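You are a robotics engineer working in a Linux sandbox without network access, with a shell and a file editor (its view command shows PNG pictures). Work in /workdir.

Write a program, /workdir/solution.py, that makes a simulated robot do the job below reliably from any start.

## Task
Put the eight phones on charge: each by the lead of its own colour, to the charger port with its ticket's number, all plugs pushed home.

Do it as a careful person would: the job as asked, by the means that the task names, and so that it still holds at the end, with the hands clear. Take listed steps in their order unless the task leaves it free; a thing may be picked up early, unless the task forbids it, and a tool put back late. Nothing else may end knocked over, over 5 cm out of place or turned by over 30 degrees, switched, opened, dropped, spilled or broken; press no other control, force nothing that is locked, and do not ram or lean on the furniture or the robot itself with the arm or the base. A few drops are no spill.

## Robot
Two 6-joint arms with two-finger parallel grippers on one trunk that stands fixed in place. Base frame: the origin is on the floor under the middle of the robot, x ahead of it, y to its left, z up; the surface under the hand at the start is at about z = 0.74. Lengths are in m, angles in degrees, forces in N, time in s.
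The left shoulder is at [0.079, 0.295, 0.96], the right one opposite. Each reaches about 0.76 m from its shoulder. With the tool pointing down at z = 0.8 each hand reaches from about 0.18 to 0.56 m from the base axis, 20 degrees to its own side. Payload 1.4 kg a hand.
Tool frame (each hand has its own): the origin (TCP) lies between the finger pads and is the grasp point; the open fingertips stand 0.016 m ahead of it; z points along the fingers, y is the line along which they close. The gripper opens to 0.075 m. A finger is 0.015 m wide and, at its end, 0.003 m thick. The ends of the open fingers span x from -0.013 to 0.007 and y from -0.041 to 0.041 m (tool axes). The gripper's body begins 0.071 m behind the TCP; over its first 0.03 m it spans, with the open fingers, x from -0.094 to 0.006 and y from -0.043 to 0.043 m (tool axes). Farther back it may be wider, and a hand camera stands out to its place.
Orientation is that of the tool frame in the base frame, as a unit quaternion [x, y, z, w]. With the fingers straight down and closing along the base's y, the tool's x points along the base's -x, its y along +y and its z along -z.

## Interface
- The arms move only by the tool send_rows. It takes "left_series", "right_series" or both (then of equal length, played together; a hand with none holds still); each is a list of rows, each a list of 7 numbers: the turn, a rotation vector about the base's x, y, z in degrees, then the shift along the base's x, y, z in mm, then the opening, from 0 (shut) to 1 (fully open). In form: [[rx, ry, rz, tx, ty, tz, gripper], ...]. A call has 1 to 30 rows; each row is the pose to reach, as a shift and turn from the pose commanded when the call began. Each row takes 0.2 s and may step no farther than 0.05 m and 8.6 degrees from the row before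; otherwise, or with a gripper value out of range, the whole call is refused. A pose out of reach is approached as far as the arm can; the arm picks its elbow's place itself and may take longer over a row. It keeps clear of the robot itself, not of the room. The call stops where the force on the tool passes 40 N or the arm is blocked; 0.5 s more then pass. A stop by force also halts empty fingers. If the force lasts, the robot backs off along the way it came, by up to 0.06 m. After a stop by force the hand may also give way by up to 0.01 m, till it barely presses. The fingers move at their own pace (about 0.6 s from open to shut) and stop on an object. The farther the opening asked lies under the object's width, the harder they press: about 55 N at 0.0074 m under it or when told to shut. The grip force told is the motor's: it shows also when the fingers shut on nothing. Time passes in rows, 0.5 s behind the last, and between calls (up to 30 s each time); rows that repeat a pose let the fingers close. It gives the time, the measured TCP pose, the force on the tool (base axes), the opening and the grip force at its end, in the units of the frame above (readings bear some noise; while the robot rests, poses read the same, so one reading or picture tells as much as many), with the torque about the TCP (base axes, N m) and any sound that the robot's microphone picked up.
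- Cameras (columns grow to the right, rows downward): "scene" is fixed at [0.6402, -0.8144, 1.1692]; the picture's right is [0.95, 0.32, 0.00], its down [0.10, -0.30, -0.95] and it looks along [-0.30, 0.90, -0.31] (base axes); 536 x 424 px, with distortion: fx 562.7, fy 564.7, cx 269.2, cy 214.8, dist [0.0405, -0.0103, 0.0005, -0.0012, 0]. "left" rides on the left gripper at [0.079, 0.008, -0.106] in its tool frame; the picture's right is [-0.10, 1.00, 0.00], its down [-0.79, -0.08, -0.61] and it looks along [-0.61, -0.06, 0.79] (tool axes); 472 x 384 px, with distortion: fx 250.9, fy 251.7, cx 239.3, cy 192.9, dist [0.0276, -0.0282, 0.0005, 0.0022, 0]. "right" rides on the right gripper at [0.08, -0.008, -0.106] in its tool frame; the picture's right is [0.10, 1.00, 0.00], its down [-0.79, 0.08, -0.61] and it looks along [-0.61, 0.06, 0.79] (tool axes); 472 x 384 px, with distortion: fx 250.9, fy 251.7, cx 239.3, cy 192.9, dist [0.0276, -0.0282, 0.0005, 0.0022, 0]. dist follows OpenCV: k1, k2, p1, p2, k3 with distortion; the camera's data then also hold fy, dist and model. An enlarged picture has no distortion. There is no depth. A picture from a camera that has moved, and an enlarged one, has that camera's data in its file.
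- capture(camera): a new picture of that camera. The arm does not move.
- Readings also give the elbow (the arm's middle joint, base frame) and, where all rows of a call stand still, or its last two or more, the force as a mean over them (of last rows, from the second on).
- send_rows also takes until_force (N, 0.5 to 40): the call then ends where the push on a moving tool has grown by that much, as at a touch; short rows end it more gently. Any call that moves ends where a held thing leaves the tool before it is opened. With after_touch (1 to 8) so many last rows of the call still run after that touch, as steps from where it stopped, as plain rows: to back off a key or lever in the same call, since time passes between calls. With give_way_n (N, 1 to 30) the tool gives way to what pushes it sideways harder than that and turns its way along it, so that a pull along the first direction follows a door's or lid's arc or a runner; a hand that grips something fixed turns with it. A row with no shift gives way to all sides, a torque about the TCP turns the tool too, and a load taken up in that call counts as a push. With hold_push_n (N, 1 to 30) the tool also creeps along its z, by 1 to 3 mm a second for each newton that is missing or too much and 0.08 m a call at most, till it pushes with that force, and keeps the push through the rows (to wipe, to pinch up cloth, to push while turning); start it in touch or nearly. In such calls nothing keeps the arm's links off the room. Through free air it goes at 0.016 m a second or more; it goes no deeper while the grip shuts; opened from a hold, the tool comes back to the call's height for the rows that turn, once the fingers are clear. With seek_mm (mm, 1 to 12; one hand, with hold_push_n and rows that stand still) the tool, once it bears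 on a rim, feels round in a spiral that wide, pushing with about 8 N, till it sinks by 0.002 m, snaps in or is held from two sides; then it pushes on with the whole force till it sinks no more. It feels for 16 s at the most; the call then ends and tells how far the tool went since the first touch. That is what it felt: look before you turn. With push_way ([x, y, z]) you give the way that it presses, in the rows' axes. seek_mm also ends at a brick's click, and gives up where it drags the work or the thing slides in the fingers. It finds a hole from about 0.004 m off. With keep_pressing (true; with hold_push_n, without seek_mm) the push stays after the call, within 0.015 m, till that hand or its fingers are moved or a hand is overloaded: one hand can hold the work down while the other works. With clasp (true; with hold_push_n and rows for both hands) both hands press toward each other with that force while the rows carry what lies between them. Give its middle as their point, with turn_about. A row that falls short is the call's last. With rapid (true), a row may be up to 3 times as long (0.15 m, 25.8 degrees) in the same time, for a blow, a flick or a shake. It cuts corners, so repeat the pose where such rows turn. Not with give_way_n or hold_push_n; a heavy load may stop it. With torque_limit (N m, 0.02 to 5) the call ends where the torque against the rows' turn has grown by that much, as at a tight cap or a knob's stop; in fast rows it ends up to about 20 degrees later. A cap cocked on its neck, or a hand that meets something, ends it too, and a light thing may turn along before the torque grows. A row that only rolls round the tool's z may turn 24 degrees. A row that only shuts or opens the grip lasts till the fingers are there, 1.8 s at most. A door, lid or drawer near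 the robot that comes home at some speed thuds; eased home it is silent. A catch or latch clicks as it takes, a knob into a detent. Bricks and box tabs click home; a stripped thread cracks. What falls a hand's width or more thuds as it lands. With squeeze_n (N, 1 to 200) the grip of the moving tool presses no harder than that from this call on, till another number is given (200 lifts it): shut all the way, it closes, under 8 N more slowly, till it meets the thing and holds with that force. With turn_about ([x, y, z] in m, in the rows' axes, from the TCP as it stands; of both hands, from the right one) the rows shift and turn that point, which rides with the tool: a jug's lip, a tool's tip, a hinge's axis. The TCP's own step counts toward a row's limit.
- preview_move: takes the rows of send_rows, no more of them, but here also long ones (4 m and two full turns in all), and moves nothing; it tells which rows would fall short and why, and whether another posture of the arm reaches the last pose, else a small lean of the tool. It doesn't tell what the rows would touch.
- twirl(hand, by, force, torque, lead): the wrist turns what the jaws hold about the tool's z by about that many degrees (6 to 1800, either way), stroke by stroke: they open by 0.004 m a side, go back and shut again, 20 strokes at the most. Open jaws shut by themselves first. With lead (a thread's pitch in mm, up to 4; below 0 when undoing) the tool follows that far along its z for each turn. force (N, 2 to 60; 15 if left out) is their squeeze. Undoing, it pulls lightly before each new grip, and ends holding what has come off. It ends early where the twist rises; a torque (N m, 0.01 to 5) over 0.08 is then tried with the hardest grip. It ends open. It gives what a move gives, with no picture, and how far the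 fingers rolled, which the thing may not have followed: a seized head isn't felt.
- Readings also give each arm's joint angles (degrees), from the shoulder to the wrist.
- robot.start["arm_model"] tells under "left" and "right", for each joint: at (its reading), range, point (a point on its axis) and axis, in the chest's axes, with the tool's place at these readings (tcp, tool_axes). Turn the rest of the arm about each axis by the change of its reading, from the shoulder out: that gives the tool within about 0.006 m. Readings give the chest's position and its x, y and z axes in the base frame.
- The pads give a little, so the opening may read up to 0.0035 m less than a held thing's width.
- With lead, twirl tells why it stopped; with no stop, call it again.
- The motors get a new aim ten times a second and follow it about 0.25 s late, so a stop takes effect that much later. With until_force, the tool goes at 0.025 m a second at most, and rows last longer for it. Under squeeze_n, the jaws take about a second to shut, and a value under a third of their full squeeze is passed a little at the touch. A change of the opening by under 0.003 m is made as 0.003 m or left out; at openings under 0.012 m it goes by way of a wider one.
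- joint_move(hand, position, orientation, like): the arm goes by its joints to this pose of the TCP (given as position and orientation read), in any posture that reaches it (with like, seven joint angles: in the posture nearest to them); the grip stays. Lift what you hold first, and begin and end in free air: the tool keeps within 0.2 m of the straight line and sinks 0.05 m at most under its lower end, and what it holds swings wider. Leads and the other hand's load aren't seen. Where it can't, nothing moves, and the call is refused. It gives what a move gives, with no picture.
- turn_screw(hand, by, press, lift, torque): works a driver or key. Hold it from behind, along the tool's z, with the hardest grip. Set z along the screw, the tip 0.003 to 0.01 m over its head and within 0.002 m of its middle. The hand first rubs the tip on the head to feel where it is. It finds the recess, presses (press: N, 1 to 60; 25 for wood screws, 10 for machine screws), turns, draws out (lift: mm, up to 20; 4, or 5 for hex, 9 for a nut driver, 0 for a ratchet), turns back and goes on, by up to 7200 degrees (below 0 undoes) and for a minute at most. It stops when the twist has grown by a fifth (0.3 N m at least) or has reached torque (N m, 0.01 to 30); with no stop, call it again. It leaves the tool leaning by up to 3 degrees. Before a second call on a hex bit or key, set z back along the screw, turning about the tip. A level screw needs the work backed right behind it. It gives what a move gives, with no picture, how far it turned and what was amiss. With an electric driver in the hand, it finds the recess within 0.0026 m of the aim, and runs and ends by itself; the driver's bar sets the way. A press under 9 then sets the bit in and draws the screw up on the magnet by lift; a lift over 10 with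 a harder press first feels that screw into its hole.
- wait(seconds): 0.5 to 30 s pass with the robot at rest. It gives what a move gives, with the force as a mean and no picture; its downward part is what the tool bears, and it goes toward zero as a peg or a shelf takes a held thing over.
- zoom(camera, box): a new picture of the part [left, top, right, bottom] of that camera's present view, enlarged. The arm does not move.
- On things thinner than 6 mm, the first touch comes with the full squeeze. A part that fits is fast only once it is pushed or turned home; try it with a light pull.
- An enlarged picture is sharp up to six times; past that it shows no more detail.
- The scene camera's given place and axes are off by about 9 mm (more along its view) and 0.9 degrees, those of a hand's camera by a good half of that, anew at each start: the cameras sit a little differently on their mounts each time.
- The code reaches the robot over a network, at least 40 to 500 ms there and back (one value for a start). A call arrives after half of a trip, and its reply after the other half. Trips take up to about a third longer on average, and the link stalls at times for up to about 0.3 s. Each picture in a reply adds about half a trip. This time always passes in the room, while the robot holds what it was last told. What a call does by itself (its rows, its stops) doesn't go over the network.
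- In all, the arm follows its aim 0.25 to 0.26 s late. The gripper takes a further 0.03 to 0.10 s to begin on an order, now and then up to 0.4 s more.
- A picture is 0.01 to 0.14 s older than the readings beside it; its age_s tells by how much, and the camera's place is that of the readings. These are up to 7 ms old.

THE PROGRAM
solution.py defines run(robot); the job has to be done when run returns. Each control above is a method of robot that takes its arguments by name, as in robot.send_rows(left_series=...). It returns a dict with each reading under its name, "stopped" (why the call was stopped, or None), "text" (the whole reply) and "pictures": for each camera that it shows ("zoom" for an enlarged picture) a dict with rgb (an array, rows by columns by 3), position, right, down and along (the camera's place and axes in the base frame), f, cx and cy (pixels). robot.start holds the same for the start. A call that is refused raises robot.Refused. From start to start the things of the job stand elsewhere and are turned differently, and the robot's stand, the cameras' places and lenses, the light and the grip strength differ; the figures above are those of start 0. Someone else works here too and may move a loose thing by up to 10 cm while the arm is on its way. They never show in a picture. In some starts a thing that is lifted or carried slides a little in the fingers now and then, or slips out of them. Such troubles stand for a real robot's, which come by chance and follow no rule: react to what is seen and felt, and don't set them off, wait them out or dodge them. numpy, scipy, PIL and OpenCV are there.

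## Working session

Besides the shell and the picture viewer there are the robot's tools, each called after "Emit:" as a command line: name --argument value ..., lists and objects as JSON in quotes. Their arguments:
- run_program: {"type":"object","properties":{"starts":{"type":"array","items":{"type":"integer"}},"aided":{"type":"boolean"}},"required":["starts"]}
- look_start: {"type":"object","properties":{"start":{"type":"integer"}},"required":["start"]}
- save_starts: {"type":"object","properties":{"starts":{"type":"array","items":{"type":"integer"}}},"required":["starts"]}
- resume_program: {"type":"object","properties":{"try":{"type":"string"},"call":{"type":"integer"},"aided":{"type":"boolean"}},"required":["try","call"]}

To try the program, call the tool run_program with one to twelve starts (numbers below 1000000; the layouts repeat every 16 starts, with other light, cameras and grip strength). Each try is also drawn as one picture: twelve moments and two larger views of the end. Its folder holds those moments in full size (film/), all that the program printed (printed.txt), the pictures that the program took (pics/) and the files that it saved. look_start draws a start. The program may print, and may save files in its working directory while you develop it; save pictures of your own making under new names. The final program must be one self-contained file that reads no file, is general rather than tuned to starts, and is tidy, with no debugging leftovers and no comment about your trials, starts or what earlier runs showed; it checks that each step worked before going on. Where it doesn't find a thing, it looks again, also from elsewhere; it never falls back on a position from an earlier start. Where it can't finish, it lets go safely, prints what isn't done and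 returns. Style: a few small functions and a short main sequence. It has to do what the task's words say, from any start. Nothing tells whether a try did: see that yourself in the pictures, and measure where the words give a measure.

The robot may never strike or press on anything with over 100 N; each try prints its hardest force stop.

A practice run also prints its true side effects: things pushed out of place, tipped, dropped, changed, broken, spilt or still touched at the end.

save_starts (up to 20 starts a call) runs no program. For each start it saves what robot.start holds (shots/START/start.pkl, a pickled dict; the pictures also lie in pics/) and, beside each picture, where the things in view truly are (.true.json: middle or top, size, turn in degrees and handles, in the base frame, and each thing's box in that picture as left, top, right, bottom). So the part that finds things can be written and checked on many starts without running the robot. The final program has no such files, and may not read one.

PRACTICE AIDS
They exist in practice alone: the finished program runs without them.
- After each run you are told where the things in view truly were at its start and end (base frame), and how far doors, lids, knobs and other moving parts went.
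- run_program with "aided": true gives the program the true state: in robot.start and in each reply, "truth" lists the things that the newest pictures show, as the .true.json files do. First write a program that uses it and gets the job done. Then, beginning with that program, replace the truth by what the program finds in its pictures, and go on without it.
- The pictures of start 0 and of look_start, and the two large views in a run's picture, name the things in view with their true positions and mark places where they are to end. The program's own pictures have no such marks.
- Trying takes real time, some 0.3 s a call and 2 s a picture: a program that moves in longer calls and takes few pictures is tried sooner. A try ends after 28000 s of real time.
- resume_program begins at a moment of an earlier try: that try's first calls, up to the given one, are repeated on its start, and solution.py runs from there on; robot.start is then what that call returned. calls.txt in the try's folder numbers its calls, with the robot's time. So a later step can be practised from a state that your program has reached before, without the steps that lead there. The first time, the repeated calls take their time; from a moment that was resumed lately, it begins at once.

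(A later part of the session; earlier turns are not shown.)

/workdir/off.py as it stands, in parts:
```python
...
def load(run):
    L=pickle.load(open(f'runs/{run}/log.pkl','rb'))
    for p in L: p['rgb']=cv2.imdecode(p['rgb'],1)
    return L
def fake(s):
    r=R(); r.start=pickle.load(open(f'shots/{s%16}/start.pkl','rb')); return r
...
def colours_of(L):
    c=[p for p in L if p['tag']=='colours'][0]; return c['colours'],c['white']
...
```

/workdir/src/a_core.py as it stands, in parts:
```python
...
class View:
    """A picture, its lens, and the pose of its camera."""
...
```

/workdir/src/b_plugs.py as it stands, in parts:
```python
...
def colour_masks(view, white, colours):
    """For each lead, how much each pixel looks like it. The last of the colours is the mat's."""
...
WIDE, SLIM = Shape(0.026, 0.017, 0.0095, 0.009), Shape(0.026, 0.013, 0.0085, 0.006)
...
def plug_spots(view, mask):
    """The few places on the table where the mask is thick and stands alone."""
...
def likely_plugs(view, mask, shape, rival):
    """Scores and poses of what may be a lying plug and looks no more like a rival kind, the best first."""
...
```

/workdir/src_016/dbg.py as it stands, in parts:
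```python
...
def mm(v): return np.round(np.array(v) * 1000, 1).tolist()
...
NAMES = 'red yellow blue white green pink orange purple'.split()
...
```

View /workdir/v/a.png

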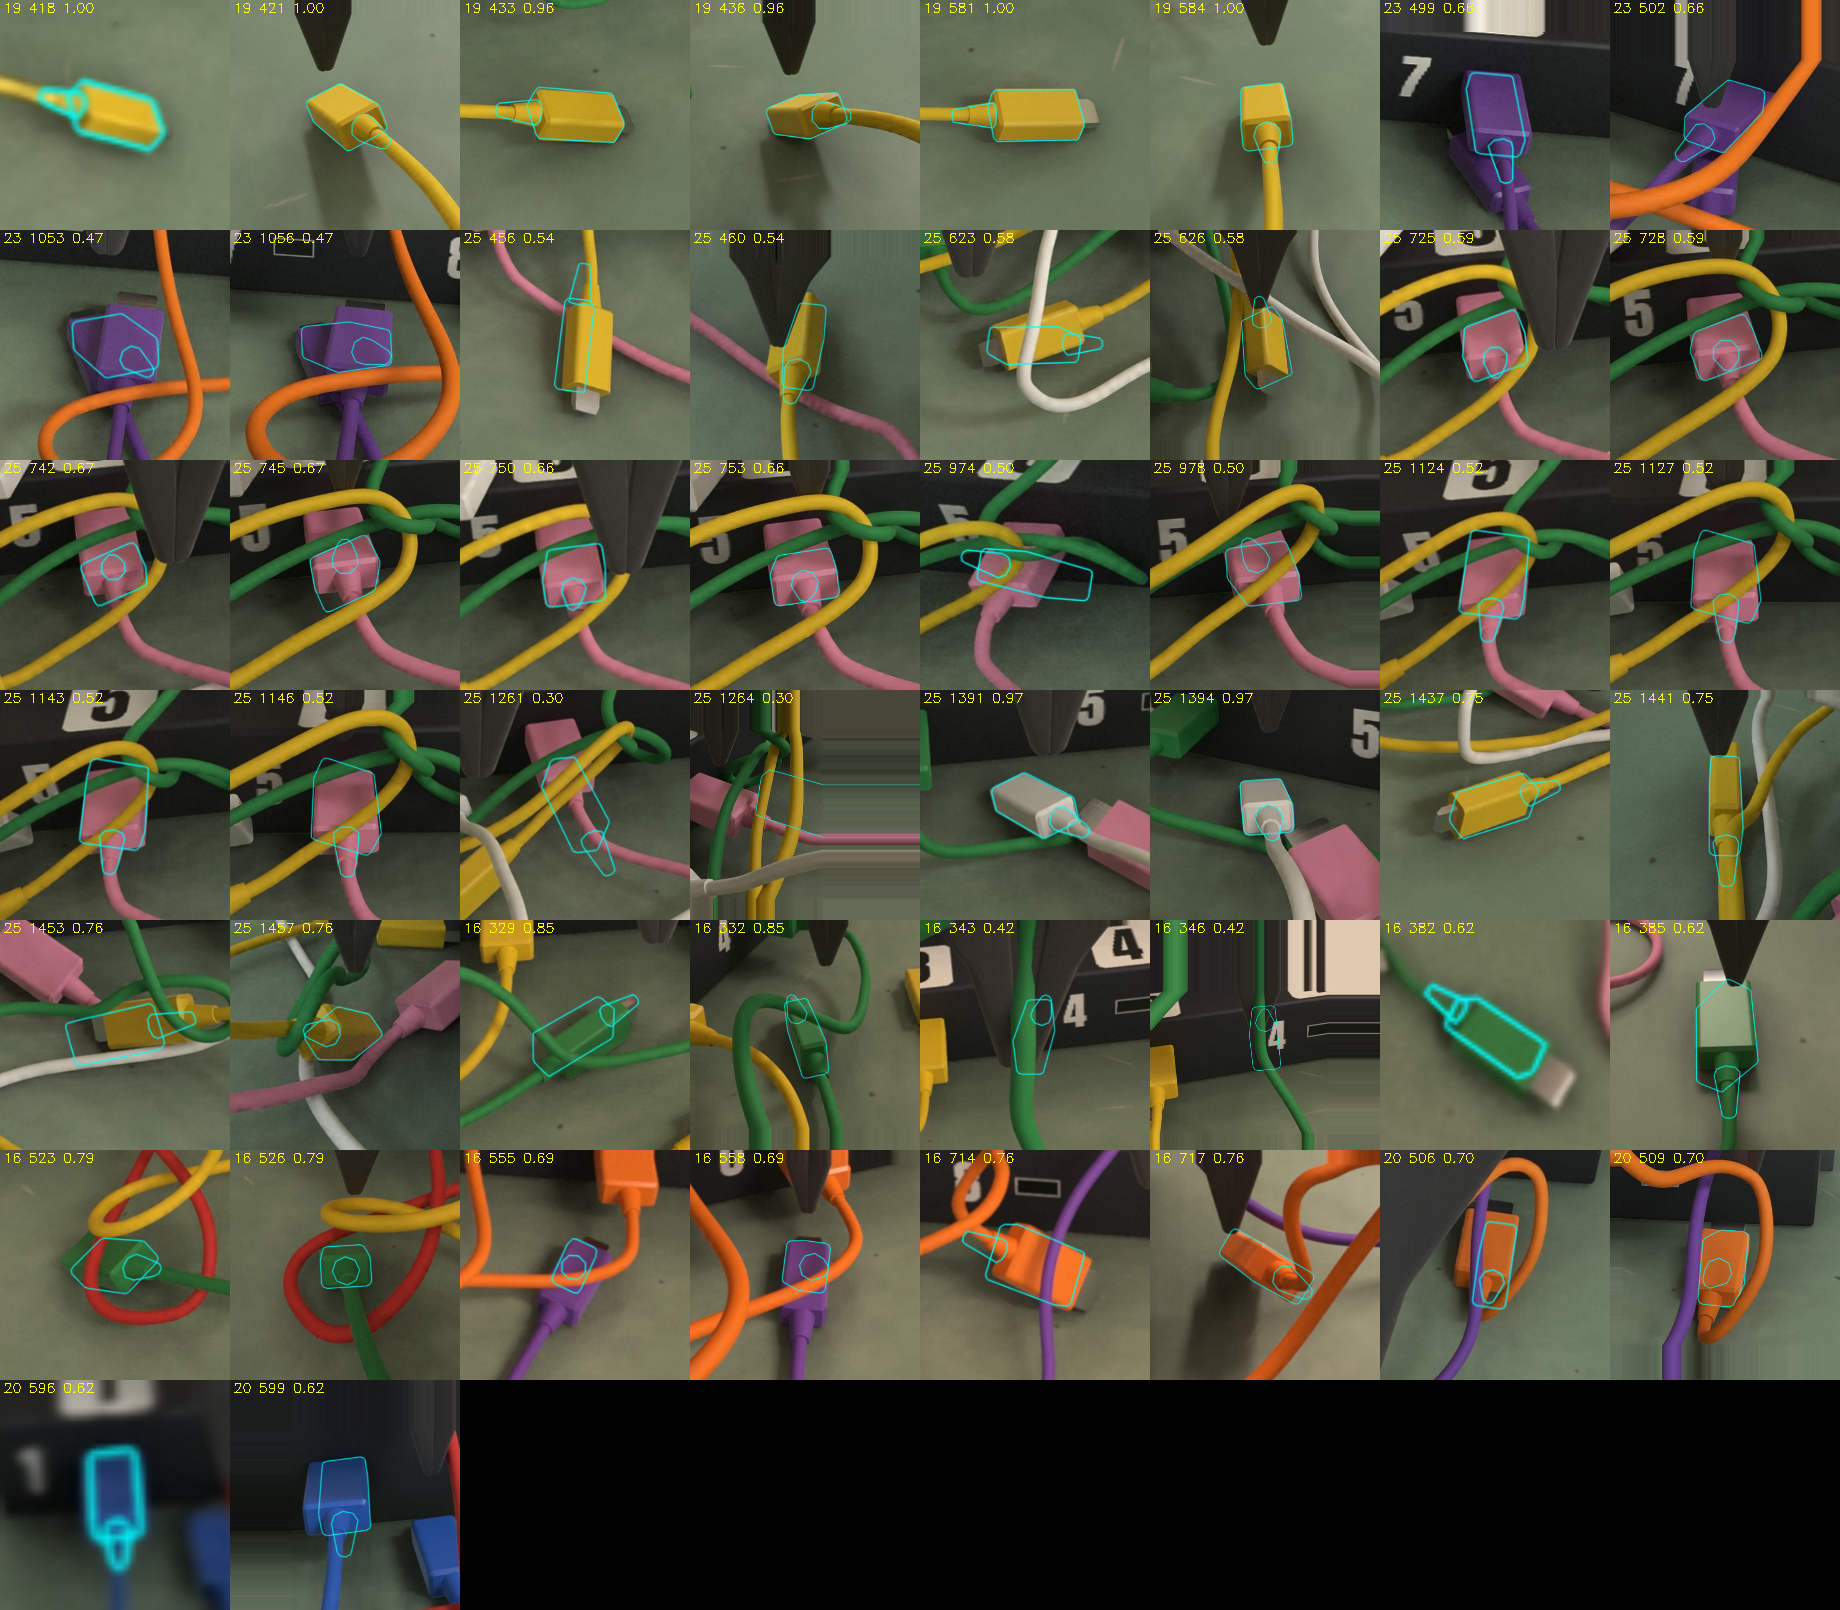

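```bash
cd /workdir; grep -n -B9 -A4 "forearm" runs/016_start16/notes.txt | cut -c1-220; python3 -V; cat > t2.py <<'E'
from off import *
import time
L=load('016_start16'); C,W=colours_of(L)
p=[p for p in L if p['tag']=='table' and p['n']==122][0]
v=View(p,p['place']); t=time.time(); M=colour_masks(v,W[p['side']],C); print('masks',time.time()-t)
for lead in range(8):
    t=time.time(); s=plug_spots(v,M[lead]); t1=time.time()-t; f=likely_plugs(v,M[lead],SLIM,WIDE); print(NAMES[lead],len(s),round(t1,2),round(time.time()-t-t1,2),[(round(float(a),2),mm(b[:2,3])) for a,b in f])
st=fake(0).start; m=st['arm_model']['left']; print(np.round(m['point'],3), np.round(m['range']), m['tcp'])
E
python3 t2.py
```

```text
194-PLUG green slim 1 t 459.1
195- search 0.75 [0.0, 0.0, -50.0] [-41.6, 88.5, 4.2]
196-  see check 0.7 [-30.0, 0.3, -64.5] [-51.3, 86.8, 15.8] moved [-7.1, -0.5, 8.3]
197- grip left 30 0 0.019
198-  see hover 0.72 [82.9, -41.2, -41.2] [-44.5, 87.6, 6.5] moved [4.8, -0.0, -6.0]
199-  see low 0.75 [79.3, -43.3, -39.2] [-43.6, 86.3, 6.8] moved [1.0, -1.2, -0.6]
200-  down [-0.3, -0.5, -0.0] [1.1, -0.6, 0.7] True
201-  width 0.0072 55.3
202- putdown [0.0, 0.0, -52.8] [-52.1, 90.6, 4.2] -50
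203:   [339] ['the left forearm leant on something, up to 10 N']
204:   [340] ['the left forearm leant on something, up to 8 N']
205- TROUBLE out of reach
206-== checkpoint 340 next
207-PLUG green slim 2 t 479.5
208-   [341] ['heard: pop']
Python 3.13.15
masks 0.05608344078063965
red 5 0.05 0.52 [(0.63, [-70.8, 81.5])]
yellow 5 0.04 0.53 [(0.87, [-64.2, 2.7]), (0.51, [-132.8, 55.2]), (0.51, [-132.8, 55.2]), (0.51, [-132.8, 55.2])]
blue 5 0.04 0.53 [(0.9, [-156.0, 203.9]), (0.9, [-156.0, 203.9]), (0.9, [-156.0, 203.9]), (0.39, [-81.2, 312.4]), (0.38, [-97.3, 324.4])]
white 2 0.04 0.23 [(0.83, [-71.2, -124.3])]
green 5 0.04 0.5 [(0.86, [-5.7, 104.4])]
pink 5 0.04 0.51 [(0.87, [-46.0, -74.1])]
orange 0 0.04 0.04 []
purple 0 0.04 0.04 []
[[ 0.06   0.3   -0.041]
 [ 0.079  0.295  0.   ]
 [ 0.079  0.295  0.   ]
 [ 0.132  0.281  0.258]
 [ 0.375  0.215  0.25 ]
 [ 0.414  0.204  0.176]
 [ 0.376  0.215  0.14 ]] [[-148.  173.]
 [ -88.  118.]
 [   0.    0.]
 [   2.  175.]
 [ -88.   88.]
 [   2.  178.]
 [-118.  118.]] [0.3325, 0.2152, 0.009]
```

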